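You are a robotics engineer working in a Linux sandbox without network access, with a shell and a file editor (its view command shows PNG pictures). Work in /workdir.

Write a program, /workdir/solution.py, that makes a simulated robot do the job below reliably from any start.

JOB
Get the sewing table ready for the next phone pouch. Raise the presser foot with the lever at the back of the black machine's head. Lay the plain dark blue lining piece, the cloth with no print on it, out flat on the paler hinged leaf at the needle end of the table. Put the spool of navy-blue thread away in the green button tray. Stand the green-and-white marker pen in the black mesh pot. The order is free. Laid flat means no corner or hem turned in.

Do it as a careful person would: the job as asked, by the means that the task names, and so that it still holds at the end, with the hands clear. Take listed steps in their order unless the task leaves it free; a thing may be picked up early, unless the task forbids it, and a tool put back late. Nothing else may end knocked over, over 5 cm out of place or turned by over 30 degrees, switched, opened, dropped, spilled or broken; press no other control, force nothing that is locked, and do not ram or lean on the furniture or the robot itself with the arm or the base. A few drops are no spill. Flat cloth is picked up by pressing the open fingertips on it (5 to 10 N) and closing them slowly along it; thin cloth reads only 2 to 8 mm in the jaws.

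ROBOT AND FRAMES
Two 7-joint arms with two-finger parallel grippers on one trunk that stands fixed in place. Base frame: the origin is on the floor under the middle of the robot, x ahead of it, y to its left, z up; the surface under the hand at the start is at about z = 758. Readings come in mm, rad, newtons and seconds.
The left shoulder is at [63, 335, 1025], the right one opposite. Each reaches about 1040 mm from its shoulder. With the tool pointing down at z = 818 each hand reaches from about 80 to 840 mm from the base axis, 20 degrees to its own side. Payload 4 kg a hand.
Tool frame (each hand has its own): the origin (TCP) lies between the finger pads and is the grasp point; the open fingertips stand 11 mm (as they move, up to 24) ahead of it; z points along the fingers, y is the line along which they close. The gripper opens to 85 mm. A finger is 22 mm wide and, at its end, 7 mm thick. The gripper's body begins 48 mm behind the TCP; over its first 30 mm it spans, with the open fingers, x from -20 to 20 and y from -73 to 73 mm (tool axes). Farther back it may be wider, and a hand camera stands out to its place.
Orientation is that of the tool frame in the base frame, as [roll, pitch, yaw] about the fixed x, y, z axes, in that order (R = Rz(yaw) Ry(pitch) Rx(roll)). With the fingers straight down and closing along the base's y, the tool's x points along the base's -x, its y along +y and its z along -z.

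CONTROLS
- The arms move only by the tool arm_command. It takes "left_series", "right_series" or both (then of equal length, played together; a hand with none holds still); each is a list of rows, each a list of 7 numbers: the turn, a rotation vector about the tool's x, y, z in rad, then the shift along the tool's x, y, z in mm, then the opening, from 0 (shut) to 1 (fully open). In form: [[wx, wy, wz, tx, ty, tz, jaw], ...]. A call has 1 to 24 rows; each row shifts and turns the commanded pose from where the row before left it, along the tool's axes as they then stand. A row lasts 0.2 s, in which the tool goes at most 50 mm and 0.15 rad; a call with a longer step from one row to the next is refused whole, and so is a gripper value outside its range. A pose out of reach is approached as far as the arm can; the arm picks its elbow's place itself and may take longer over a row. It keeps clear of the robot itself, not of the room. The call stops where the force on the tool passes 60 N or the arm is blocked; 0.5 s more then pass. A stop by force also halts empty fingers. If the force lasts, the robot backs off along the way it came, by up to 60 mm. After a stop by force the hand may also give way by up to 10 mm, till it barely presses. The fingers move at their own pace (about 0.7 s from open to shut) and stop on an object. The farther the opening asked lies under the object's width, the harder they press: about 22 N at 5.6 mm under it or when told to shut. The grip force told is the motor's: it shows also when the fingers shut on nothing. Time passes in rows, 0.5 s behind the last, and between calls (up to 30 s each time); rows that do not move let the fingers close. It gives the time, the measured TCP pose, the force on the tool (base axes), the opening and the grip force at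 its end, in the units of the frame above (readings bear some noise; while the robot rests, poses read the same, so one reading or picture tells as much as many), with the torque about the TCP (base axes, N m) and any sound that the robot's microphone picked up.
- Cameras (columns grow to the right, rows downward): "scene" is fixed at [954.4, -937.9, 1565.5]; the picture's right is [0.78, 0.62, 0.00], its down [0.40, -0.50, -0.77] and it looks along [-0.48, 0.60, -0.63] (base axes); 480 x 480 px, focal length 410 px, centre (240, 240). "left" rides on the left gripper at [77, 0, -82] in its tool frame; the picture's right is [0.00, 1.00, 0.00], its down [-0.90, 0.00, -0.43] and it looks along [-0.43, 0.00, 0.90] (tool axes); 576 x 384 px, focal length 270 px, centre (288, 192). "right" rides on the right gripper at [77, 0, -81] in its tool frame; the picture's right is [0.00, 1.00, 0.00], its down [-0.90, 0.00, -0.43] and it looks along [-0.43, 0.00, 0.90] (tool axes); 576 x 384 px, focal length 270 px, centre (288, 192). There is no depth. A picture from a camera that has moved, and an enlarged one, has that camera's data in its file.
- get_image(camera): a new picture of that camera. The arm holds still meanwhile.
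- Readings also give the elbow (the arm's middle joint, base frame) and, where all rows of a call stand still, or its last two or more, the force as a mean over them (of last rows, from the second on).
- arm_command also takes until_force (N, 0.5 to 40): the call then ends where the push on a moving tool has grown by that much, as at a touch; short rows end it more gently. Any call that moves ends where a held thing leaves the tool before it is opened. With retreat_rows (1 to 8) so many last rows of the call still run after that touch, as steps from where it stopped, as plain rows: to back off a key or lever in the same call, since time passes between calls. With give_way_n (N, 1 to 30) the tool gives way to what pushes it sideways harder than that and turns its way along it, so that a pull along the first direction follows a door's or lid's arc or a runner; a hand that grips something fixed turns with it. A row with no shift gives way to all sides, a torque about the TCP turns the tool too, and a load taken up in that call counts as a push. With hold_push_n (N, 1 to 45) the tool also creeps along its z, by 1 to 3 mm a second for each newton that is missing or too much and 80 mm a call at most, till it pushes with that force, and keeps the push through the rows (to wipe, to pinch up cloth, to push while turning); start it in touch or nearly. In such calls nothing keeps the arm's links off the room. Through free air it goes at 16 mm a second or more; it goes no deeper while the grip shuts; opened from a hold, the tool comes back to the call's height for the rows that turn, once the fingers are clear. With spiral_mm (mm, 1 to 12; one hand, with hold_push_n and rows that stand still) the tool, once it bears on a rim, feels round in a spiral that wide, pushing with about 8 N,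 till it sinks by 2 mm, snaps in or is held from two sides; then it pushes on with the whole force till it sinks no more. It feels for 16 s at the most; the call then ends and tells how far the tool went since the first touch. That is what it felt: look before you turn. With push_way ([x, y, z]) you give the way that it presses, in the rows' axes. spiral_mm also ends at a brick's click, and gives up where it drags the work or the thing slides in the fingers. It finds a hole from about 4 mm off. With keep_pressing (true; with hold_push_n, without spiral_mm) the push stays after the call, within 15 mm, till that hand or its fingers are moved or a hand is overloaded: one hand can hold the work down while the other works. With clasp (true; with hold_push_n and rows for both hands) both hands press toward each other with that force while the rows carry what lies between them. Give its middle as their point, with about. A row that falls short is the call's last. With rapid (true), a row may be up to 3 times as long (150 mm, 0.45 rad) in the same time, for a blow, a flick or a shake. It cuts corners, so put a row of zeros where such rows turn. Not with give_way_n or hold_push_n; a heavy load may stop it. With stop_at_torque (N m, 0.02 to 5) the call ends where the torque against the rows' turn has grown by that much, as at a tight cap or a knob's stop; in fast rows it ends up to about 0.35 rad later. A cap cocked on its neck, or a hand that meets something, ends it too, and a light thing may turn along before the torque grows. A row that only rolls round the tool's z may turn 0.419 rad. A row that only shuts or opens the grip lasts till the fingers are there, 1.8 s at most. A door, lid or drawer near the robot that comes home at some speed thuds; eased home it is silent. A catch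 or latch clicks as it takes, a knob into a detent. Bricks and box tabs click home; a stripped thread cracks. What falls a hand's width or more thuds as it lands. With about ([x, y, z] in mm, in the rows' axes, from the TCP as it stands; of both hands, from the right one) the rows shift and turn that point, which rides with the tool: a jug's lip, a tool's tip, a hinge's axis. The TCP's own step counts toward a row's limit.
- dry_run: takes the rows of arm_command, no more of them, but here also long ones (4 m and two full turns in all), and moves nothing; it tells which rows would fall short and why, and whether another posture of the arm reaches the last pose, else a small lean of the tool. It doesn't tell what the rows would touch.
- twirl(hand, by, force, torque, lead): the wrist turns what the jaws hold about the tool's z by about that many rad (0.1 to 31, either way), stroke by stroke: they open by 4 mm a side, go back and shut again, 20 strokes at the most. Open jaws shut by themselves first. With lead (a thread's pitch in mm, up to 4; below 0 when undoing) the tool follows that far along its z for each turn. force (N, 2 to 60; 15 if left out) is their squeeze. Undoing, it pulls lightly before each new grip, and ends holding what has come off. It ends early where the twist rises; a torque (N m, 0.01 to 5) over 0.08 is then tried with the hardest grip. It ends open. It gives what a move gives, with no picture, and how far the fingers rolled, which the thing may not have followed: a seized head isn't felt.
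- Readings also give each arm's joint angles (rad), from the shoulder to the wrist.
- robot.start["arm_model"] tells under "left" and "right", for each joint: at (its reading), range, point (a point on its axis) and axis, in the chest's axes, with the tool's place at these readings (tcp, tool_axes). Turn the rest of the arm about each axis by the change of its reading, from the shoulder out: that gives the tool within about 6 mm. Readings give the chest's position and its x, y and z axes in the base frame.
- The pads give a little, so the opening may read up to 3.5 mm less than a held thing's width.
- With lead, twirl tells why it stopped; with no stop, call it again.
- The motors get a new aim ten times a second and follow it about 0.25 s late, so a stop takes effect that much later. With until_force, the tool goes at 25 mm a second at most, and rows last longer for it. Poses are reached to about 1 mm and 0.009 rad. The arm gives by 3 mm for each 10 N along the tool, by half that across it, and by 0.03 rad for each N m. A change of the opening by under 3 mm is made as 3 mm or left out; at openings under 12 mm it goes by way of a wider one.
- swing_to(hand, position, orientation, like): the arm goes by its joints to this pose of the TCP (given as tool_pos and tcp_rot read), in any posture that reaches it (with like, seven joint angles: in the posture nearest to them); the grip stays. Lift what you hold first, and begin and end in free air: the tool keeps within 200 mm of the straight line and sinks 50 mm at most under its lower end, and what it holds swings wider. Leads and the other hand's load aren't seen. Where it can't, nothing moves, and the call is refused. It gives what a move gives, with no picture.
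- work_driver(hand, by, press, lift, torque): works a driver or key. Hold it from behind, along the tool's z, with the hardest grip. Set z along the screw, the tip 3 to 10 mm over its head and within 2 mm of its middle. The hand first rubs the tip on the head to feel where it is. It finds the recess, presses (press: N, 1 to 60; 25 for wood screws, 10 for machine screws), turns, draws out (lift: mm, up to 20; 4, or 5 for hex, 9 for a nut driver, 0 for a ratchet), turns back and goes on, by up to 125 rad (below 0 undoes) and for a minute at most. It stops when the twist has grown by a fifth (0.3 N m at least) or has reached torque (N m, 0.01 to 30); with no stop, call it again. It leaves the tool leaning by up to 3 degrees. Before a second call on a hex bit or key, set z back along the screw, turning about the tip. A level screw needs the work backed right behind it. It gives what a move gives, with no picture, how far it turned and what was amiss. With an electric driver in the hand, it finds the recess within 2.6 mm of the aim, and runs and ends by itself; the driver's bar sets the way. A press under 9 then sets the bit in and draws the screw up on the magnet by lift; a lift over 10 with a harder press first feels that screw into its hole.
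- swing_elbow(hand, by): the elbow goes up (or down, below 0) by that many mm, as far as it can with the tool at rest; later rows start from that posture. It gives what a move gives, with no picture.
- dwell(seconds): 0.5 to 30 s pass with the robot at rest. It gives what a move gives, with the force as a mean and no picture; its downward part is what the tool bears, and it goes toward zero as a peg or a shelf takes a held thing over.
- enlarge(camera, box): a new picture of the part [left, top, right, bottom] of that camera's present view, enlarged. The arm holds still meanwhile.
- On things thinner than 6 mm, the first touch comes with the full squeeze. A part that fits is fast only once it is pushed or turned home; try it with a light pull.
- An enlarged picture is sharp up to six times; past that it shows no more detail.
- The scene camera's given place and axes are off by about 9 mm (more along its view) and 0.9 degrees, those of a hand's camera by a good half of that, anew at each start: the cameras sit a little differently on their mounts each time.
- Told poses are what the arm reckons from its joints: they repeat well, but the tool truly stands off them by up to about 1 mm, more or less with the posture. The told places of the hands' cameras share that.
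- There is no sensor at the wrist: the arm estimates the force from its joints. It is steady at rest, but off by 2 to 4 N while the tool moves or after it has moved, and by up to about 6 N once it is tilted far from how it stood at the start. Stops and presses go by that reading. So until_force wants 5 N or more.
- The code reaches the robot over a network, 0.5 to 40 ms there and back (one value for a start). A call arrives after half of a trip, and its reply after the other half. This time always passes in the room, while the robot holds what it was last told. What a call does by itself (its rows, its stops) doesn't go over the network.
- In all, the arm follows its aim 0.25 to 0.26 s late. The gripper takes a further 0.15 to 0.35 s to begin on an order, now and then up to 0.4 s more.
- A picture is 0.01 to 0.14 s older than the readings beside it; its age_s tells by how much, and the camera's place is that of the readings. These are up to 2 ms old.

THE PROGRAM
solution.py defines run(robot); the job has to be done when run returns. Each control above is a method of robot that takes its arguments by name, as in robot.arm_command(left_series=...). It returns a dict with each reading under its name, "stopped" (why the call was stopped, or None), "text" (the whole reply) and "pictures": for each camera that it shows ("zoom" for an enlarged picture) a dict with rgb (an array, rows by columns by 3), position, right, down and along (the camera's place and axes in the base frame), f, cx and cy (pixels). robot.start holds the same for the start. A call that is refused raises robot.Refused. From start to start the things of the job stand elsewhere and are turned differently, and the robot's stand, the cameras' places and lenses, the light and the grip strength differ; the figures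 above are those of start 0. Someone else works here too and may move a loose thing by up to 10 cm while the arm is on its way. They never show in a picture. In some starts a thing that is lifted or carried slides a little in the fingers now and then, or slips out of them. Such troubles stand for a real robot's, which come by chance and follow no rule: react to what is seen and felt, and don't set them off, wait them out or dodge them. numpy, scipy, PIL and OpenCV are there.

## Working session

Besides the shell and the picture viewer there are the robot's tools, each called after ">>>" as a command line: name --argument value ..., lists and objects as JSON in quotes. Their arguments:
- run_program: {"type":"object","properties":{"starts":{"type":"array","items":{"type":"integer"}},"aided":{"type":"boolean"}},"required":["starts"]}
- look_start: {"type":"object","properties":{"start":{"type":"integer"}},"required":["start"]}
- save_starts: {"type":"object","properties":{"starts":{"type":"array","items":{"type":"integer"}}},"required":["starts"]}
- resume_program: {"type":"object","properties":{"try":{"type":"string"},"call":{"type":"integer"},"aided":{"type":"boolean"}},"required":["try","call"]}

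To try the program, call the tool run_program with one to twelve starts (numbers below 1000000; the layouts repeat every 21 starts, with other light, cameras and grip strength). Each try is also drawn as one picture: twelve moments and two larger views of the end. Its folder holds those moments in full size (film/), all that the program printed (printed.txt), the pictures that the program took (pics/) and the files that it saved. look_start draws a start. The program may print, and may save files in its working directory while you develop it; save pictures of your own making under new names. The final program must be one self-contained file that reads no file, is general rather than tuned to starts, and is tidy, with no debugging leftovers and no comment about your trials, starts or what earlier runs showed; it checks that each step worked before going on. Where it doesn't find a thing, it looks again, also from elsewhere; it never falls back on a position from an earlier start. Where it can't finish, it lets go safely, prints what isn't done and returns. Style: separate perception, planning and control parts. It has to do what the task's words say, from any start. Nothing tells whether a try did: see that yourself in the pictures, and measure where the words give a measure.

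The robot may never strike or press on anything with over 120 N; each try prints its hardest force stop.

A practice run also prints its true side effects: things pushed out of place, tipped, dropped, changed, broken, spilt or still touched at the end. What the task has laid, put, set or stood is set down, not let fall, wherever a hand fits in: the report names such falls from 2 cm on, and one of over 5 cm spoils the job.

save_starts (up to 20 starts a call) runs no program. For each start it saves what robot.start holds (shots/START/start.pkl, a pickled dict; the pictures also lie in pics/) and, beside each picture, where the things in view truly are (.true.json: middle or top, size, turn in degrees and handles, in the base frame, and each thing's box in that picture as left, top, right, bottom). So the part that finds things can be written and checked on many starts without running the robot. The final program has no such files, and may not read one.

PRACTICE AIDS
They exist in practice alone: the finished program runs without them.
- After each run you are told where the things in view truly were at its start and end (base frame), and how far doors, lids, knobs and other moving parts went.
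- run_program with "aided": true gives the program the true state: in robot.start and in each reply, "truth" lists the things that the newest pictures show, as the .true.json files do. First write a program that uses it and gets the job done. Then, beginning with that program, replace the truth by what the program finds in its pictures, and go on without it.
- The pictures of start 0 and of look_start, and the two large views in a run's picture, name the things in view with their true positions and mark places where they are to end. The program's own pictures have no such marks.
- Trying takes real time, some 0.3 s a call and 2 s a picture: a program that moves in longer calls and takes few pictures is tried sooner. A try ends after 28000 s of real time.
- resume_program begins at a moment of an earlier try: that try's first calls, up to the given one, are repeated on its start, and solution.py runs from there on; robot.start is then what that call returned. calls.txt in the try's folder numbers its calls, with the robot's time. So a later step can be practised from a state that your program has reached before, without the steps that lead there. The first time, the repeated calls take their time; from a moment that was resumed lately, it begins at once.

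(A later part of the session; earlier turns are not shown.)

```bash
cd /workdir && cat src/a_head.py src/c_plan.py src/d_ctl.py
```

```text
"""Get the sewing table ready: presser foot up, spool in the tray, pen in the pot, lining on the leaf.

Parts: geometry, perception (pictures to places), planning (places to poses and routes),
control (routes to robot calls) and the job, which joins them. Lengths are in mm.
"""
import contextlib
import itertools
import math
from collections import namedtuple

import cv2
import numpy as np
from scipy.optimize import least_squares
from scipy.spatial.transform import Rotation

# ======================================================================================
# Sizes of the things
# ======================================================================================

TABLE_Z = 758.0                         # nominal; the calibration measures it
WORK_AREA = (250, 1100, -850, 750)      # x and y range that is searched

PEN_LENGTH, PEN_RADIUS, PEN_CAP, PEN_TAIL = 135.0, 9.0, 47.0, 7.0
SPOOL_LENGTH, SPOOL_RADIUS = 43.0, 14.0
SIZES = {"pen": (PEN_LENGTH, PEN_RADIUS), "spool": (SPOOL_LENGTH, SPOOL_RADIUS)}
TRAY_SIDE, TRAY_HEIGHT, BUTTON_HEIGHT = 100.0, 26.0, 7.0
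POT_RADIUS, POT_HEIGHT, POT_FLOOR = 40.0, 98.0, 4.0
LINING_HALF = (100.0, 75.0)

# Parts of the machine in its own frame: origin on the table under the middle of the arm,
# y toward the hand wheel, x from the lever's side to the far side.
LEVER_PIVOT = np.array([-35.0, -147.0, 114.0])
LEVER_HANDLE = np.array([-55.0, -147.0, 65.0])
LEVER_SWING, LEVER_WIDTH = 82.0, 11.6
SPOOL_SEAT = np.array([0.0, 68.0, 189.0])
MACHINE_BLOCKS = (                      # middle, half size, lowest and highest point
    ((0, -145), (34, 40), 0, 202),      # head
    ((0, -30), (28, 76), 105, 195),     # arm
    ((0, 95), (42, 55), 0, 202),        # pillar
    ((0, 228), (74, 78), 0, 227),       # hand wheel and crank
)

# The hand camera's nominal place and axes (right, down, along as columns) in the tool frame.
CAMERA_PLACE = np.array([77.0, 0.0, -81.0])
CAMERA_AXES = np.array([[0.0, 1.0, 0.0], [-0.9024, 0.0, -0.4309], [-0.4309, 0.0, 0.9024]]).T
MAX_OPENING = 85.0


class Setback(Exception):
    """A step did not go as planned; it may be tried again."""


# ======================================================================================
# Geometry
# ======================================================================================

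UP = np.array([0.0, 0.0, 1.0])
Pose = namedtuple("Pose", "p R")
Rod = namedtuple("Rod", "centre axis")      # a pen or a spool


def unit(v):
    return np.asarray(v, float) / np.linalg.norm(v)


def turn(axis, degrees):
    return Rotation.from_rotvec(unit(axis) * math.radians(degrees)).as_matrix()


def level(heading):
    """Level unit vector with this heading in degrees."""
    return np.array([math.cos(math.radians(heading)), math.sin(math.radians(heading)), 0.0])


def is_upright(axis):
    return abs(axis[2]) > 0.7


def heading_of(v):
    return math.degrees(math.atan2(v[1], v[0]))


def at_height(xy, z):
    return np.array([xy[0], xy[1], z], float)


def gap(a, b):
    """Level distance of two points."""
    return math.hypot(a[0] - b[0], a[1] - b[1])


def facing(heading, tilt, roll=0.0):
    """Tool axes with the fingers leaning from straight down toward a heading.

    The camera rides on top of the leaning hand; a roll of 180 degrees puts it underneath.
    """
    return turn(UP, heading) @ turn((0, 1, 0), -tilt) @ np.diag([1.0, -1.0, -1.0]) @ turn(UP, roll)


def shifted(pose, by):
    return Pose(pose.p + by, pose.R)


def backed(pose, distance):
    """The pose drawn back along the fingers."""
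    return shifted(pose, -distance * pose.R[:, 2])


def rotation_between(a, b):
    return Rotation.from_matrix(a.T @ b).as_rotvec()


def in_steps(start, poses, step, angle=0.12):
    """Poses along straight legs through the given ones, no farther apart than step and angle."""
    out = []
    for goal in poses:
        twist = rotation_between(start.R, goal.R)
        n = max(1, math.ceil(max(np.linalg.norm(goal.p - start.p) / step, np.linalg.norm(twist) / angle)))
        for share in np.arange(1, n + 1) / n:
            out.append(Pose(start.p + share * (goal.p - start.p),
                            start.R @ Rotation.from_rotvec(share * twist).as_matrix()))
        start = goal
    return out


def place_in(frame, local):
    return frame.p + frame.R @ local


def tip_ahead(opening):
    """How far the fingertips stand ahead of the tool's origin."""
    return float(np.interp(opening, (0, 20, 45, 70, 85), (24, 23.5, 21, 16, 11)))


# ======================================================================================
# Planning
# ======================================================================================

# An upright prism: a box with half sizes, rounded by a radius.
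Block = namedtuple("Block", "frame half radius bottom top")

# A held thing: its place in the tool frame (a pen's axis toward its far end), the tool's axes
# when it was taken, and whether the far end is the cap.
Load = namedtuple("Load", "name rod taken cap_ahead")
# A pose for the hand, the pose for a last look before it, how wide the hand opens, whether the
# fingertips go down to the table, and what they then hold.
Grip = namedtuple("Grip", "pose hover opening on_table load")

WRIST_BACK = 309.5          # from the tool's origin back to the wrist
WRIST_REACH = 722.0         # from the shoulder to the wrist, with a little to spare
ROBOT_DECK = Block(Pose(np.zeros(3), np.eye(3)), (150, 450), 0, 0, 900)


def post(xy, radius, top):
    return Block(Pose(at_height(xy, 0), np.eye(3)), (0, 0), radius, 0, top)


def hand_balls(opening):
    """Balls (x, y, z, radius) in the tool frame that cover the hand and the wrist."""
    pairs = [(0, opening / 2 + 4, 8, 12), (0, opening / 2 + 8, -15, 14), (0, 32 + opening / 4, -45, 20),
             (0, 45, -65, 26), (72, 12, -92, 22)]
    middle = [(0, 0, -75, 34), (0, 0, -115, 42), (0, 0, -160, 46), (0, 0, -210, 48), (0, 0, -260, 50),
              (0, 0, -WRIST_BACK, 58)]
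    return np.array([(x, side * y, z, r) for x, y, z, r in pairs for side in (-1, 1)] + middle, float)


def load_balls(load):
    """Balls in the tool frame that cover a held thing."""
    length, radius = SIZES[load.name]
    along = np.linspace(radius - length / 2, length / 2 - radius, round(length / 12))
    return np.c_[load.rod.centre + along[:, None] * load.rod.axis, np.full(len(along), 1.28 * radius)]


def resting_height(load):
    """How high the load's middle lies over a surface on which it rests the way it was taken."""
    length, radius = SIZES[load.name]
    return length / 2 if is_upright(load.taken @ load.rod.axis) else radius


def distance_to(blocks, points, radii):
    """Smallest distance between the balls and the blocks."""
    least = np.inf
    for block in blocks:
        local = ((points - block.frame.p) @ block.frame.R)[:, :2]
        aside = np.linalg.norm(np.maximum(np.abs(local) - block.half, 0), axis=1) - block.radius
        above = np.maximum(points[:, 2] - block.top, block.bottom - points[:, 2])
        least = min(least, (np.hypot(np.maximum(aside, 0), np.maximum(above, 0)) - radii).min())
    return least


class Chain:
    """Kinematics of one arm."""

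    def __init__(self, start, hand):
        model = start["arm_model"][hand]
        chest = Pose(np.array(start["chest position"]), np.array(start["chest axes"]).T)
        self.zero = np.array(model["at"])
        self.low, self.high = np.array(model["range"]).T + [[0.06], [-0.06]]
        self.points = np.array(model["point"]) @ chest.R.T + chest.p
        self.axes = np.array([unit(chest.R @ axis) for axis in model["axis"]])
        self.tool = Pose(place_in(chest, model["tcp"]),
                         Rotation.from_matrix(chest.R @ np.array(model["tool_axes"]).T).as_matrix())
        self.shoulder = self.points[1]

    def forward(self, q):
        """The tool's pose, and a point and the axis of each joint."""
        turns = Rotation.from_rotvec(self.axes * (q - self.zero)[:, None]).as_matrix()
        R, t = np.eye(3), np.zeros(3)
        points, axes = np.empty((7, 3)), np.empty((7, 3))
        for i in range(7):
            points[i], axes[i] = R @ self.points[i] + t, R @ self.axes[i]
            R = R @ turns[i]
            t = points[i] - R @ self.points[i]
        return Pose(R @ self.tool.p + t, R @ self.tool.R), points, axes

    def solve(self, pose, q, free=1.0):
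        """The joint angles near q that reach the pose, or None."""
        for _ in range(40):
            now, points, axes = self.forward(q)
            error = np.r_[(pose.p - now.p) / 300, now.R @ rotation_between(now.R, pose.R)]
            if np.linalg.norm(error) < 2e-3:
                return q
            jacobian = np.vstack([np.cross(axes, now.p - points).T / 300, axes.T]) * free
            change = jacobian.T @ np.linalg.solve(jacobian @ jacobian.T + 0.002 * np.eye(6), error)
            q = np.clip(q + change * min(1.0, 0.4 / np.abs(change).max()), self.low, self.high)
        return None

    def stretch(self, pose):
        """Distance from the shoulder to the wrist."""
        return np.linalg.norm(backed(pose, WRIST_BACK).p - self.shoulder)

    def posture(self, pose):
        """Joint angles for the pose with the elbow straight up and the wrist not wrung, or None."""
        if self.stretch(pose) > WRIST_REACH:
            return None
        swivel = math.radians(heading_of(backed(pose, WRIST_BACK).p - self.shoulder)) * self.axes[0, 2]
        for bend, roll in itertools.product((1.0, -0.6), (0.0, 2.2, -2.2)):
            q = self.solve(pose, np.array([swivel, 0.5, 0, 1.4, 0, bend, roll]), np.array([1, 1, 0, 1, 1, 1, 1]))
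            if q is not None and abs(q[4]) < 1.7 and abs(q[6]) < 2.8 and abs(q[0] - swivel) < 0.6:
                return q
        return None

    def raised(self, pose, z):
        """The pose at that height or above, drawn toward the shoulder as far as the reach demands."""
        pose = shifted(pose, UP * max(0.0, z - pose.p[2]))
        inward = level(heading_of(self.shoulder - backed(pose, WRIST_BACK).p))
        for _ in range(40):
            if self.stretch(pose) < WRIST_REACH - 2:
                break
            pose = shifted(pose, 10 * inward)
        return pose

    def heaved(self, q, z):
        """The pose at that height that comes of raising the whole arm at the shoulder."""
        q = np.array(q)
        while self.forward(q)[0].p[2] < z and q[1] > -0.5:
            q[1] -= 0.03
        return self.forward(q)[0]

    def approaches(self, pose, z):
        """Poses at that height from which the hand may come down to the given one."""
        q = self.posture(pose)
        return [] if q is None else [self.raised(pose, z), self.heaved(q, z)]


class Planner:
    """Tests poses and finds routes for one arm and its load among blocks."""

    def __init__(self, chain, blocks, opening, load=None):
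        self.chain, self.blocks = chain, blocks
        self.balls = hand_balls(opening) if load is None else np.vstack([hand_balls(opening), load_balls(load)])

    def clearance(self, q):
        tool, joints, _ = self.chain.forward(q)
        forearm = np.linspace(joints[5], joints[3], 6)
        return distance_to(self.blocks, np.vstack([self.balls[:, :3] @ tool.R.T + tool.p, forearm]),
                           np.r_[self.balls[:, 3], np.full(6, 50.0)])

    def allows(self, poses, margin):
        """Whether the arm can stand at each of the poses."""
        for pose in poses:
            q = self.chain.posture(pose)
            if q is None or self.clearance(q) < margin:
                return False
        return True

    def allows_grip(self, grip):
        """Whether the hand can come from the grip's hover, and lift from the grip."""
        if not self.allows([grip.pose, grip.hover], 3):
            return False
        course = [grip.pose, shifted(grip.pose, 60 * UP)]
        return self.follow(self.chain.posture(grip.hover), grip.hover, course, 1) is not None

    def follow(self, q, start, route, margin):
        """The joint angles at the end of the route; None if it is out of reach or passes too near."""
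        for pose in in_steps(start, route, 25, 0.15):
            q = self.chain.solve(pose, q)
            if q is None or self.clearance(q) < margin:
                return None
        return q

    def routes(self, q, start, goal):
        """Routes from start to goal: the straight one, then over the top at growing heights."""
        final = self.chain.posture(goal)
        if final is None:
            final = self.follow(q, start, [goal], 0)
        if final is None:
            return
        margin = min(25.0, self.clearance(q) - 4, self.clearance(final) - 4)
        end = self.follow(q, start, [goal], margin)
        if end is not None and abs(end[6]) < 2.85:
            yield [goal]
        lowest, highest = sorted((start.p[2], goal.p[2]))
        for z in [lowest + 60] + list(np.arange(highest, 1200, 50)):
            first, last = self.chain.raised(start, z), self.chain.raised(goal, z)
            begin, finish = self.follow(q, start, [first], margin), self.chain.posture(last)
            if begin is None or finish is None:
                continue
            sweep = [self.chain.forward(between)[0] for between in np.linspace(begin, finish, 9)[1:-1]]
            for route in ([first, last, goal], [first] + sweep + [last, goal]):
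                end = self.follow(q, start, route, margin)
                if end is not None and abs(end[6]) < 2.85:
                    yield route


def viewpoint(chain, target, R, z, row=150):
    """The pose with these axes, at that height, that shows the target in that row of the picture."""
    ray = R @ CAMERA_AXES @ unit([0, (row - 192) / 270, 1])
    nearest = target - R @ CAMERA_PLACE
    return chain.raised(Pose(nearest + ray * (z - nearest[2]) / ray[2], R), z)


def is_like(grip, other):
    """Whether two grips put the fingers in nearly the same places."""
    return np.linalg.norm(grip.pose.p - other.pose.p) < 15 and abs(grip.pose.R[:, 1] @ other.pose.R[:, 1]) > 0.94


def headings_from(chain, xy, widest=90):
    """Headings for a hand at that place, the one straight away from the shoulder first."""
    straight = heading_of(at_height(xy, 0) - chain.shoulder)
    return [straight + side for side in sorted(range(-widest, widest + 1, 15), key=abs)]


def lever_pose(machine, angle):
    """The grip on the lever's handle, from the machine's back, with the lever turned by that angle."""
    handle = LEVER_PIVOT + turn((0, 1, 0), angle) @ (LEVER_HANDLE - LEVER_PIVOT)
    return backed(Pose(place_in(machine, handle), machine.R @ facing(0, 25, 180)), 5)


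def in_tool(rod, pose):
    return Rod(pose.R.T @ (rod.centre - pose.p), pose.R.T @ rod.axis)


def tip_drop(R, opening):
    """How far the lowest corner of the fingertips lies under the tool's origin."""
    return tip_ahead(opening) * abs(R[2, 2]) + 11 * abs(R[2, 0])


def lying_grasp(point, R, width, table_z):
    """The pose that has the fingertips on both sides of a point, closed just clear of the table."""
    z = table_z + tip_drop(R, width) + 1.5
    return Pose(point + R[:, 2] * (z - point[2]) / R[2, 2], R)


def lying_pen_grips(pen, table_z, offsets, tilts):
    """Leaning grips on a lying pen, that far behind its middle. Askew ones turn the pen as the fingers close."""
    skews = (0, 25, -25, 42, -42, 55, -55)
    for skew, offset, tilt, roll, end in itertools.product(skews, offsets, tilts, (180, 0), (1, -1)):
        point, heading = pen.centre - offset * end * pen.axis, heading_of(end * pen.axis) + skew
        pose = lying_grasp(point, facing(heading, tilt, roll), 2 * PEN_RADIUS, table_z)
        held = in_tool(Rod(point + offset * level(heading), level(heading)), pose)
        yield Grip(pose, shifted(pose, 80 * UP), 45 + 0.7 * abs(skew), True, Load("pen", held, pose.R, end > 0))


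def standing_pen_grips(pen, chain):
    """Grips from the side, near the top of a standing pen."""
    for tilt, heading in itertools.product((60, 50, 68), headings_from(chain, pen.centre)):
        pose = backed(Pose(pen.centre + 42 * UP, facing(heading, tilt)), 10)
        load = Load("pen", in_tool(Rod(pen.centre, -UP), pose), pose.R, pen.axis[2] < 0)
        yield Grip(pose, shifted(pose, 65 * UP - 80 * level(heading)), 50, False, load)


def spool_grips(spool, chain, tilt, table_z):
    """Grips on a standing spool's upper half, or across or along a lying one."""
    lying = not is_upright(spool.axis)
    if lying:
        straight = level(heading_of(spool.centre - chain.shoulder))
        square = sorted((heading_of(spool.axis) + 90 * k for k in range(4)), key=lambda h: -level(h) @ straight)
        headings = [heading + skew for skew in (0, 22, -22, 40) for heading in square]
    else:
        headings = headings_from(chain, spool.centre, 180)
    for roll, heading in itertools.product((0, 180), headings):
        R = facing(heading, tilt, roll)
        if lying:
            pose = lying_grasp(spool.centre, R, 2 * SPOOL_RADIUS, table_z)
        else:
            pose = backed(Pose(spool.centre + 8 * UP, R), 8)
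        load = Load("spool", in_tool(spool, pose), R, True)
        yield Grip(pose, shifted(pose, 60 * UP), 62 if lying else 46, lying, load)


def settings(chain, R, point, target, leans=(0,)):
    """Poses that bring a point of the tool to the target, with the axes R turned about the upright.

    Leaning the hand a little is the last resort.
    """
    for lean, heading in itertools.product(leans, headings_from(chain, target, 105)):
        axes = turn(UP, heading) @ turn((0, 1, 0), -lean) @ turn(UP, -heading_of(R[:, 2])) @ R
        yield Pose(target - axes @ point, axes)


def hanging(way):
    """Tool axes with which this way, given in the tool frame, points straight down."""
    return Rotation.align_vectors([-UP], [way])[0].as_matrix()


def sliding_spot(lining, way, spread):
    """Where two fingertips, spread across the way, rest just inside the cloth's leading edge."""
    sides = np.array([lining.axis, np.cross(UP, lining.axis)])
    room = np.subtract(LINING_HALF, 20) - np.abs(sides @ np.cross(UP, way)) * spread / 2
    return lining.centre + way * (room / np.maximum(np.abs(sides @ way), 1e-6)).min()


# ======================================================================================
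# Control
# ======================================================================================

class NoRoute(Setback):
    """The arm, in its present posture, has no clear way to a pose."""


class Dropped(Setback):
    """The load left the fingers at a place."""

    def __init__(self, name, place):
        super().__init__(f"the {name} slipped out of the fingers")
        self.name, self.place = name, place


class Arm:
    """Moves one arm and keeps its newest readings."""

    def __init__(self, robot, hand):
        self.robot, self.hand = robot, hand
        self.chain = Chain(robot.start, hand)
        self.reading = robot.start
        self.opening = MAX_OPENING      # the opening asked for
        self.load = None

    def read(self, name):
        return np.array(self.reading[f"{self.hand}_{name}"], float)

    @property
    def pose(self):
        return Pose(self.read("tool_pos"), Rotation.from_euler("xyz", self.read("tcp_rot")).as_matrix())

    @property
    def joints(self):
        return self.read("joint angles")

    @property
    def width(self):
        return float(self.read("width"))

    def planner(self, blocks):
        return Planner(self.chain, blocks, self.width, self.load)

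    def rows(self, poses):
        rows, before = [], self.pose
        for pose in poses:
            rows.append([*rotation_between(before.R, pose.R), *(before.R.T @ (pose.p - before.p)),
                         self.opening / MAX_OPENING])
            before = pose
        return np.array(rows).tolist()

    def command(self, rows, **options):
        try:
            self.reading = self.robot.arm_command(**{f"{self.hand}_series": rows}, **options)
        except self.robot.Refused as refusal:
            raise Setback(f"a move of the {self.hand} arm was refused: {refusal}") from None
        if self.load and (self.width < 10 or "left the tool" in (self.reading["stopped"] or "")):
            load, self.load = self.load, None
            raise Dropped(load.name, place_in(self.pose, load.rod.centre))

    def move(self, route, step=30.0, **options):
        """Goes along straight legs through the poses. False if the robot stopped on the way."""
        poses = in_steps(self.pose, route, step)
        while poses:
            part, poses = in_steps(self.pose, poses[:22], 45, 0.14)[:24], poses[22:]
            self.command(self.rows(part), **options)
            if self.reading["stopped"]:
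                return False
            if "hold_push_n" not in options and not self.is_at(part[-1]):
                raise Setback(f"the {self.hand} arm fell short of its aim")
        return True

    def is_at(self, pose, distance=10.0, angle=0.08):
        return (np.linalg.norm(self.pose.p - pose.p) < distance
                and np.linalg.norm(rotation_between(self.pose.R, pose.R)) < angle)

    def go(self, *route, step=30.0):
        """A move through free air."""
        if not self.move(route, step):
            raise Setback(f"the {self.hand} arm was stopped: {self.reading['stopped']}")

    def feel(self, pose, step=4.0, force=5.0):
        """Goes gently toward the pose. True if it met something first."""
        return not self.move([pose], step, until_force=force)

    def can_follow(self, route):
        try:
            return "fall short" not in self.robot.dry_run(**{f"{self.hand}_series": self.rows(route)})["text"]
        except self.robot.Refused:
            return False

    def travel(self, goal, blocks):
        """Goes to the pose by a route that keeps clear of the blocks."""
        routes = self.planner(blocks).routes(self.joints, self.pose, goal)
        for route in itertools.islice(routes, 6):
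            if self.can_follow(route):
                return self.go(*route, step=35.0 if self.load is None else 25.0)
        raise NoRoute(f"no clear route for the {self.hand} arm")

    def swing(self, goal):
        """Goes by the joints to a pose high over the table, in the elbow-up posture."""
        like = self.chain.posture(goal)
        if like is None:
            raise NoRoute(f"a pose is out of the {self.hand} arm's reach")
        try:
            self.reading = self.robot.swing_to(
                hand=self.hand, position=goal.p.tolist(), like=like.tolist(),
                orientation=Rotation.from_matrix(goal.R).as_euler("xyz").tolist())
        except self.robot.Refused as refusal:
            raise NoRoute(f"the {self.hand} arm cannot swing there: {refusal}") from None

    def set_jaws(self, opening, rows=1):
        """Moves the fingers, over several rows if it is to be gentle, and returns their gap."""
        openings = np.linspace(self.width, opening, rows + 1)[1:] if rows > 1 else []
        self.opening = opening
        self.command([[0.0] * 6 + [float(np.clip(w / MAX_OPENING, 0, 1))] for w in [*openings, opening]])
        return self.width

    def let_go(self, opening):
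        self.load = None
        self.set_jaws(opening, rows=5)

    def picture(self):
        return self.robot.get_image(camera=self.hand)["pictures"][self.hand]
```

```bash
cd /workdir && cat dev/brief.py dev/hook_resume.py dev/spy.py; python3 dev/brief.py runs/019_start36 0 60
```

```text
import sys,re
d=sys.argv[1];a,b=(int(x) for x in sys.argv[2:4]) if len(sys.argv)>3 else (0,9999)
for l in open(d+'/log.txt'):
    m=re.match(r'(\d+) ',l)
    if not m or not a<=int(m[1])<=b: continue
    l=l.rstrip().replace('see_through/','').replace('attempt/','').replace('view/picture get_image','PIC').replace('bring/travel/','').replace('_dropping_go/','').replace('_dropping_go','go')
    if '/park/' in l and '|' not in l: continue
    l=re.sub(r' q \[[^\]]*\]','',l);l=re.sub(r'stopped in row \d+ \(\w+ hand\): (.{22})[^|]*',r'STOP \1 ',l)
    if '-k' in sys.argv and not ('|' in l or 'STOP' in l or 'set_jaws' in l or 'REFUS' in l or 'short' in l): continue
    print(l[:200])

# dev only: begin in the middle of an earlier try
_run2=run
def run(robot):
    import pickle
    base=pickle.load(open('/workdir/shots/34/start.pkl','rb')) if 'arm_model' not in robot.start else {}
    class R:
        def __getattr__(s,n): return getattr(robot,n)
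    r=R();z=[[0,0,0,0,0,0,1.0]]
    rep=robot.arm_command(left_series=z,right_series=z)
    r.start={**base,**robot.start,**rep}
    r.start['pictures']={h:robot.get_image(camera=h)['pictures'][h] for h in('left','right')}
    _run2(r)

import pickle, sys, traceback, time
TRUE={}
SHORT={'marker pen':'pen','navy thread spool':'spool','button tray':'tray','pen pot':'pot','quilted lining piece':'cloth'}
class Spy:
    def __init__(s,robot):
        s.r=robot;s.start=robot.start;s.Refused=robot.Refused;s.log=open('log.txt','w');s.n=0;s.pics=[];s.last=robot.start;s.old={};s.note(robot.start)
        s.state=[]
    def note(s,rep):
        out=''
        for t in rep.get('truth',[]) or []:
            TRUE[t['name']]=t
            if t['name'] in SHORT:
                v=(tuple(int(x) for x in t['centre']),t.get('tilt'),t.get('yaw'))
                o=s.old.get(t['name'])
                if o is None or np.abs(np.subtract(o[0],v[0])).max()>1 or abs((o[1] or 0)-(v[1] or 0))>2: out+=f" |{SHORT[t['name']]} {v}";s.old[t['name']]=v
        return out
    def __getattr__(s,name):
        f=getattr(s.r,name)
        def g(**k):
            s.n+=1
            fr=sys._getframe(1);st=[]
            while fr:
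                if fr.f_code.co_name not in('command','move','run','_run','<module>','g','<genexpr>'): st.append(fr.f_code.co_name)
                if fr.f_code.co_name=='_run' or fr.f_code.co_name=='run': break
                fr=fr.f_back
            tag='/'.join(st[::-1])
            try: rep=f(**k)
            except Exception as e:
                print(s.n,name,tag,'REFUSED',e,file=s.log,flush=True);raise
            ch=s.note(rep)
            h='left' if ('left_series' in k or k.get('hand')=='left' or k.get('camera')=='left') else 'right'
            if 'clock' in rep and h+'_tool_pos' in rep:
                s.last=rep;r=lambda key,d=0:np.round(rep[h+'_'+key],d).tolist()
                snd=[l for l in rep['text'].split('\n') if 'sound' in l.lower() or 'heard' in l.lower()]
                print(s.n,tag,h[0],'t%.0f'%rep['clock'],[int(x) for x in r('tool_pos')],'F',[int(x) for x in r('wrist_force')],'w',r('width',1),'q',r('joint angles',1),(rep['stopped'] or '')[:90],*snd,ch,file=s.log,flush=True)
                s.state.append((s.n,h,rep[h+'_tool_pos'],rep[h+'_tcp_rot'],rep[h+'_width'],{k:dict(v) for k,v in TRUE.items() if k in SHORT}))
            elif name=='dry_run':
                if 'fall short' in rep['text']: print(s.n,tag,rep['text'][:300],file=s.log,flush=True)
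            else:
                print(s.n,tag,name,ch,file=s.log,flush=True)
                if name=='get_image': s.pics.append(dict(n=s.n,hand=h,tag=tag,width=s.last[h+'_width'],truth={k:dict(v) for k,v in TRUE.items()}))
            return rep
        return g
_run=run
def run(robot):
    global print
    s=Spy(robot);t=time.process_time()
    try: _run(s)
    except Exception: print(traceback.format_exc()[-900:])
    print('cpu',time.process_time()-t,file=s.log,flush=True)
    pickle.dump(dict(pics=s.pics,state=s.state,start={k:v for k,v in robot.start.items() if k!='pictures'}),open('meta.pkl','wb'))
1 survey/tour/station/swing r t176 [553, -507, 1090] F [-1, 0, 1] w 85.2
2 survey/picture get_image
3 survey/tour/station/swing r t178 [619, -278, 1090] F [-3, 0, 0] w 85.2
4 survey/picture get_image
5 survey/tour/station/swing r t182 [309, -299, 1090] F [-4, -1, -1] w 85.2
6 survey/picture get_image
7 survey/tour/station/swing r t192 [470, -296, 1090] F [-2, 1, -1] w 85.2
8 survey/picture get_image
9 survey/tour/station/swing r t198 [527, -451, 1090] F [-1, 2, -1] w 85.2
10 survey/picture get_image
12 survey/tour/station/swing l t204 [470, -47, 1090] F [1, -1, 2] w 85.2
13 survey/picture get_image
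14 survey/tour/station/swing l t207 [515, -9, 1090] F [-1, -2, 1] w 85.2
15 survey/picture get_image
16 survey/tour/station/swing l t211 [318, 97, 1090] F [-1, -2, 0] w 85.2
17 survey/picture get_image
18 survey/tour/station/swing l t214 [626, 116, 1090] F [0, -1, 1] w 85.2
19 survey/picture get_image
20 raise_foot/set_jaws l t227 [626, 116, 1090] F [0, -1, 1] w 40.0
21 raise_foot/bring/swing l t234 [418, -198, 1090] F [0, -1, 0] w 40.0
23 raise_foot/go l t235 [419, -198, 883] F [0, 0, 1] w 40.0
24 raise_foot/feel l t239 [434, -198, 845] F [-1, -1, 2] w 40.0 STOP the force on the tool  
25 raise_foot/let_go/set_jaws l t240 [434, -198, 844] F [-1, -1, 2] w 40.0
26 raise_foot/go l t242 [408, -198, 899] F [0, -2, 0] w 40.0
27 raise_foot/set_jaws l t243 [409, -198, 899] F [0, -2, 0] w 40.0
29 raise_foot/go l t243 [399, -198, 898] F [1, -2, 0] w 40.0
30 raise_foot/feel l t247 [423, -199, 844] F [-1, -2, 1] w 40.0
31 raise_foot/set_jaws l t250 [423, -197, 843] F [-2, 1, 1] w 7.6
32 raise_foot/go l t253 [417, -194, 850] F [2, -2, -1] w 8.0 STOP the arm was blocked (h 
33 clear/let_go/set_jaws l t256 [417, -193, 850] F [-1, -2, 0] w 40.0
37 raise_foot/set_jaws l t266 [380, 450, 1150] F [1, -1, 1] w 40.0
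38 raise_foot/bring/swing l t272 [419, -198, 1090] F [-1, -2, 0] w 40.0
40 raise_foot/go l t274 [420, -198, 882] F [1, -2, 1] w 40.0
41 raise_foot/feel l t277 [436, -198, 849] F [-2, -1, 4] w 40.0 STOP the force on the tool  
42 raise_foot/let_go/set_jaws l t278 [435, -198, 848] F [-2, -1, 3] w 40.0
43 raise_foot/go l t280 [410, -198, 902] F [0, -1, 1] w 40.0
44 raise_foot/set_jaws l t281 [410, -198, 902] F [0, -1, 1] w 40.0
46 raise_foot/go l t282 [398, -198, 898] F [-1, -1, 2] w 40.0
47 raise_foot/feel l t286 [424, -198, 844] F [-3, 1, 4] w 40.0
48 raise_foot/set_jaws l t288 [424, -198, 843] F [-2, 1, 2] w 7.6
49 raise_foot/go l t292 [418, -194, 849] F [2, -2, -1] w 8.0 STOP the arm was blocked (h 
50 clear/let_go/set_jaws l t295 [418, -194, 849] F [1, -1, 1] w 40.0
54 raise_foot/set_jaws l t304 [380, 450, 1150] F [2, 0, 1] w 40.0
55 raise_foot/bring/swing l t310 [419, -198, 1090] F [0, 0, 0] w 40.0
57 raise_foot/go l t312 [420, -199, 883] F [0, -2, 0] w 40.0
58 raise_foot/feel l t315 [434, -198, 848] F [-2, 1, 3] w 40.0 STOP the force on the tool  
59 raise_foot/let_go/set_jaws l t317 [434, -198, 848] F [-2, -2, 3] w 40.0
60 raise_foot/go l t318 [409, -198, 902] F [0, -1, 1] w 40.0
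```

```bash
cd /workdir && for d in runs/01[2-8]*; do echo -n "$d: "; grep -E "raise_foot/(set_jaws|go|feel)" $d/log.txt | sed -E 's/.* F (\[[^]]*\]) w ([0-9.]+) .*/\2/' | tr '\n' ' '; echo; done; python3 dev/brief.py runs/018_start36 18 36; python3 dev/brief.py runs/020_start34 18 36
```

```text
runs/012_start13: 40.0 40.0 11.5 11.5 25.6 11.5 40.0 
runs/012_start17: 40.3 40.3 11.6 11.6 26.1 11.6 40.0 
runs/012_start18: 40.4 40.4 11.6 11.6 26.0 11.6 40.0 
runs/012_start19: 40.3 40.3 11.5 11.5 25.9 11.5 40.3 
runs/012_start21: 40.4 40.4 11.5 11.5 26.4 11.5 40.4 
runs/012_start22: 40.0 40.0 11.6 11.6 26.4 11.6 40.0 
runs/012_start23: 39.6 39.6 11.5 11.5 25.9 11.5 40.0 
runs/012_start8: 40.3 40.3 11.5 11.5 25.9 11.5 40.0 
runs/013_start24: 40.3 40.3 11.6 26.1 11.6 
runs/013_start25: 40.3 40.3 11.6 26.1 11.6 
runs/013_start26: 40.0 40.0 11.5 25.9 11.5 
runs/013_start27: 40.5 40.5 11.6 25.9 11.6 
runs/013_start28: 39.9 39.9 11.7 26.1 11.7 
runs/013_start29: 39.9 39.9 11.5 26.5 11.5 
runs/014_start25: 40.3 40.3 11.6 26.1 11.6 
runs/014_start28: 39.9 39.9 11.7 26.1 11.7 
runs/014_start29: 39.9 39.9 11.5 26.0 11.5 
runs/014_start30: 40.3 40.3 11.5 25.9 11.5 
runs/014_start31: 39.6 39.6 11.7 26.1 11.7 
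runs/015_start28: 39.9 39.9 11.7 11.7 26.1 11.7 40.5 
runs/015_start32: 39.9 39.9 11.5 11.5 26.0 11.5 39.9 
runs/016_start25: 40.3 40.3 11.6 26.1 11.6 
runs/016_start29: 39.9 39.9 11.5 26.0 11.5 
runs/016_start30: 40.3 40.3 11.5 25.9 11.5 
runs/016_start33: 39.6 39.6 11.5 25.6 11.5 
runs/017_start29: 39.9 39.9 11.5 11.5 26.0 11.5 40.3 
runs/017_start34: 40.5 40.5 11.6 11.6 26.5 11.6 40.0 
runs/017_start35: 39.5 39.5 11.5 11.5 26.5 11.5 40.5 
runs/017_start36: 40.4 40.4 11.6 11.6 26.0 11.6 40.0 
runs/018_start34: 40.5 40.5 11.6 11.6 26.5 11.6 40.0 
runs/018_start36: 40.4 40.4 11.6 11.6 26.4 11.6 40.4 
18 survey/picture get_image
19 survey/tour/station/swing l t54 [627, 116, 1089] F [1, -1, 1] w 85.2
20 survey/picture get_image
21 raise_foot/set_jaws l t68 [626, 116, 1090] F [1, -1, 1] w 40.4
22 raise_foot/bring/swing l t74 [419, -198, 1090] F [-1, 0, 0] w 40.4
24 raise_foot/go l t76 [419, -199, 883] F [0, -1, 0] w 40.4
25 raise_foot/feel l t80 [445, -199, 827] F [0, -1, 1] w 40.4
26 raise_foot/set_jaws l t82 [445, -197, 827] F [-3, 3, 0] w 11.6
27 raise_foot/go l t85 [412, -197, 887] F [-2, 3, -6] w 11.6
28 raise_foot/set_jaws l t87 [413, -200, 891] F [-1, 0, 0] w 26.4
29 raise_foot/set_jaws l t89 [413, -197, 890] F [-2, 4, 0] w 11.6
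30 raise_foot/let_go/set_jaws l t92 [413, -197, 890] F [-1, -1, 0] w 40.4
31 raise_foot/go l t94 [387, -200, 945] F [-1, -3, 1] w 40.4
32 put_spool_away/close_in/set_jaws r t95 [380, -620, 1150] F [0, 0, -1] w 46.4
36 put_spool_away/close_in/bring/swing r t107 [497, 15, 1089] F [-4, -1, 0] w 46.4
18 survey/tour/station/swing l t224 [627, 116, 1090] F [-2, -1, 0] w 85.3
19 survey/picture get_image
20 raise_foot/set_jaws l t236 [627, 116, 1090] F [-2, -1, 0] w 40.5
21 raise_foot/bring/swing l t242 [417, -98, 1090] F [-1, 0, 2] w 40.7
23 raise_foot/go l t244 [418, -97, 881] F [0, -1, 2] w 40.5
24 raise_foot/feel l t247 [433, -99, 846] F [-3, 0, 5] w 40.7 STOP the force on the tool  
25 raise_foot/let_go/set_jaws l t249 [433, -99, 846] F [-4, 0, 4] w 40.7
26 raise_foot/go l t250 [409, -99, 901] F [0, -3, 1] w 40.7
27 raise_foot/set_jaws l t251 [409, -99, 900] F [-1, -2, 1] w 40.5
29 raise_foot/go l t252 [397, -97, 897] F [0, -1, 0] w 40.5
30 raise_foot/feel l t256 [422, -99, 842] F [-4, -3, 4] w 40.5
31 raise_foot/set_jaws l t258 [422, -97, 842] F [-3, -1, 2] w 7.6
32 raise_foot/go l t261 [413, -96, 859] F [10, -11, -32] w 8.8
33 clear/let_go/set_jaws l t264 [413, -83, 864] F [2, 9, -28] w 36.4
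36 clear/feel l t267 [413, -79, 867] F [1, -3, -1] w 40.7 STOP the force on the tool  
```

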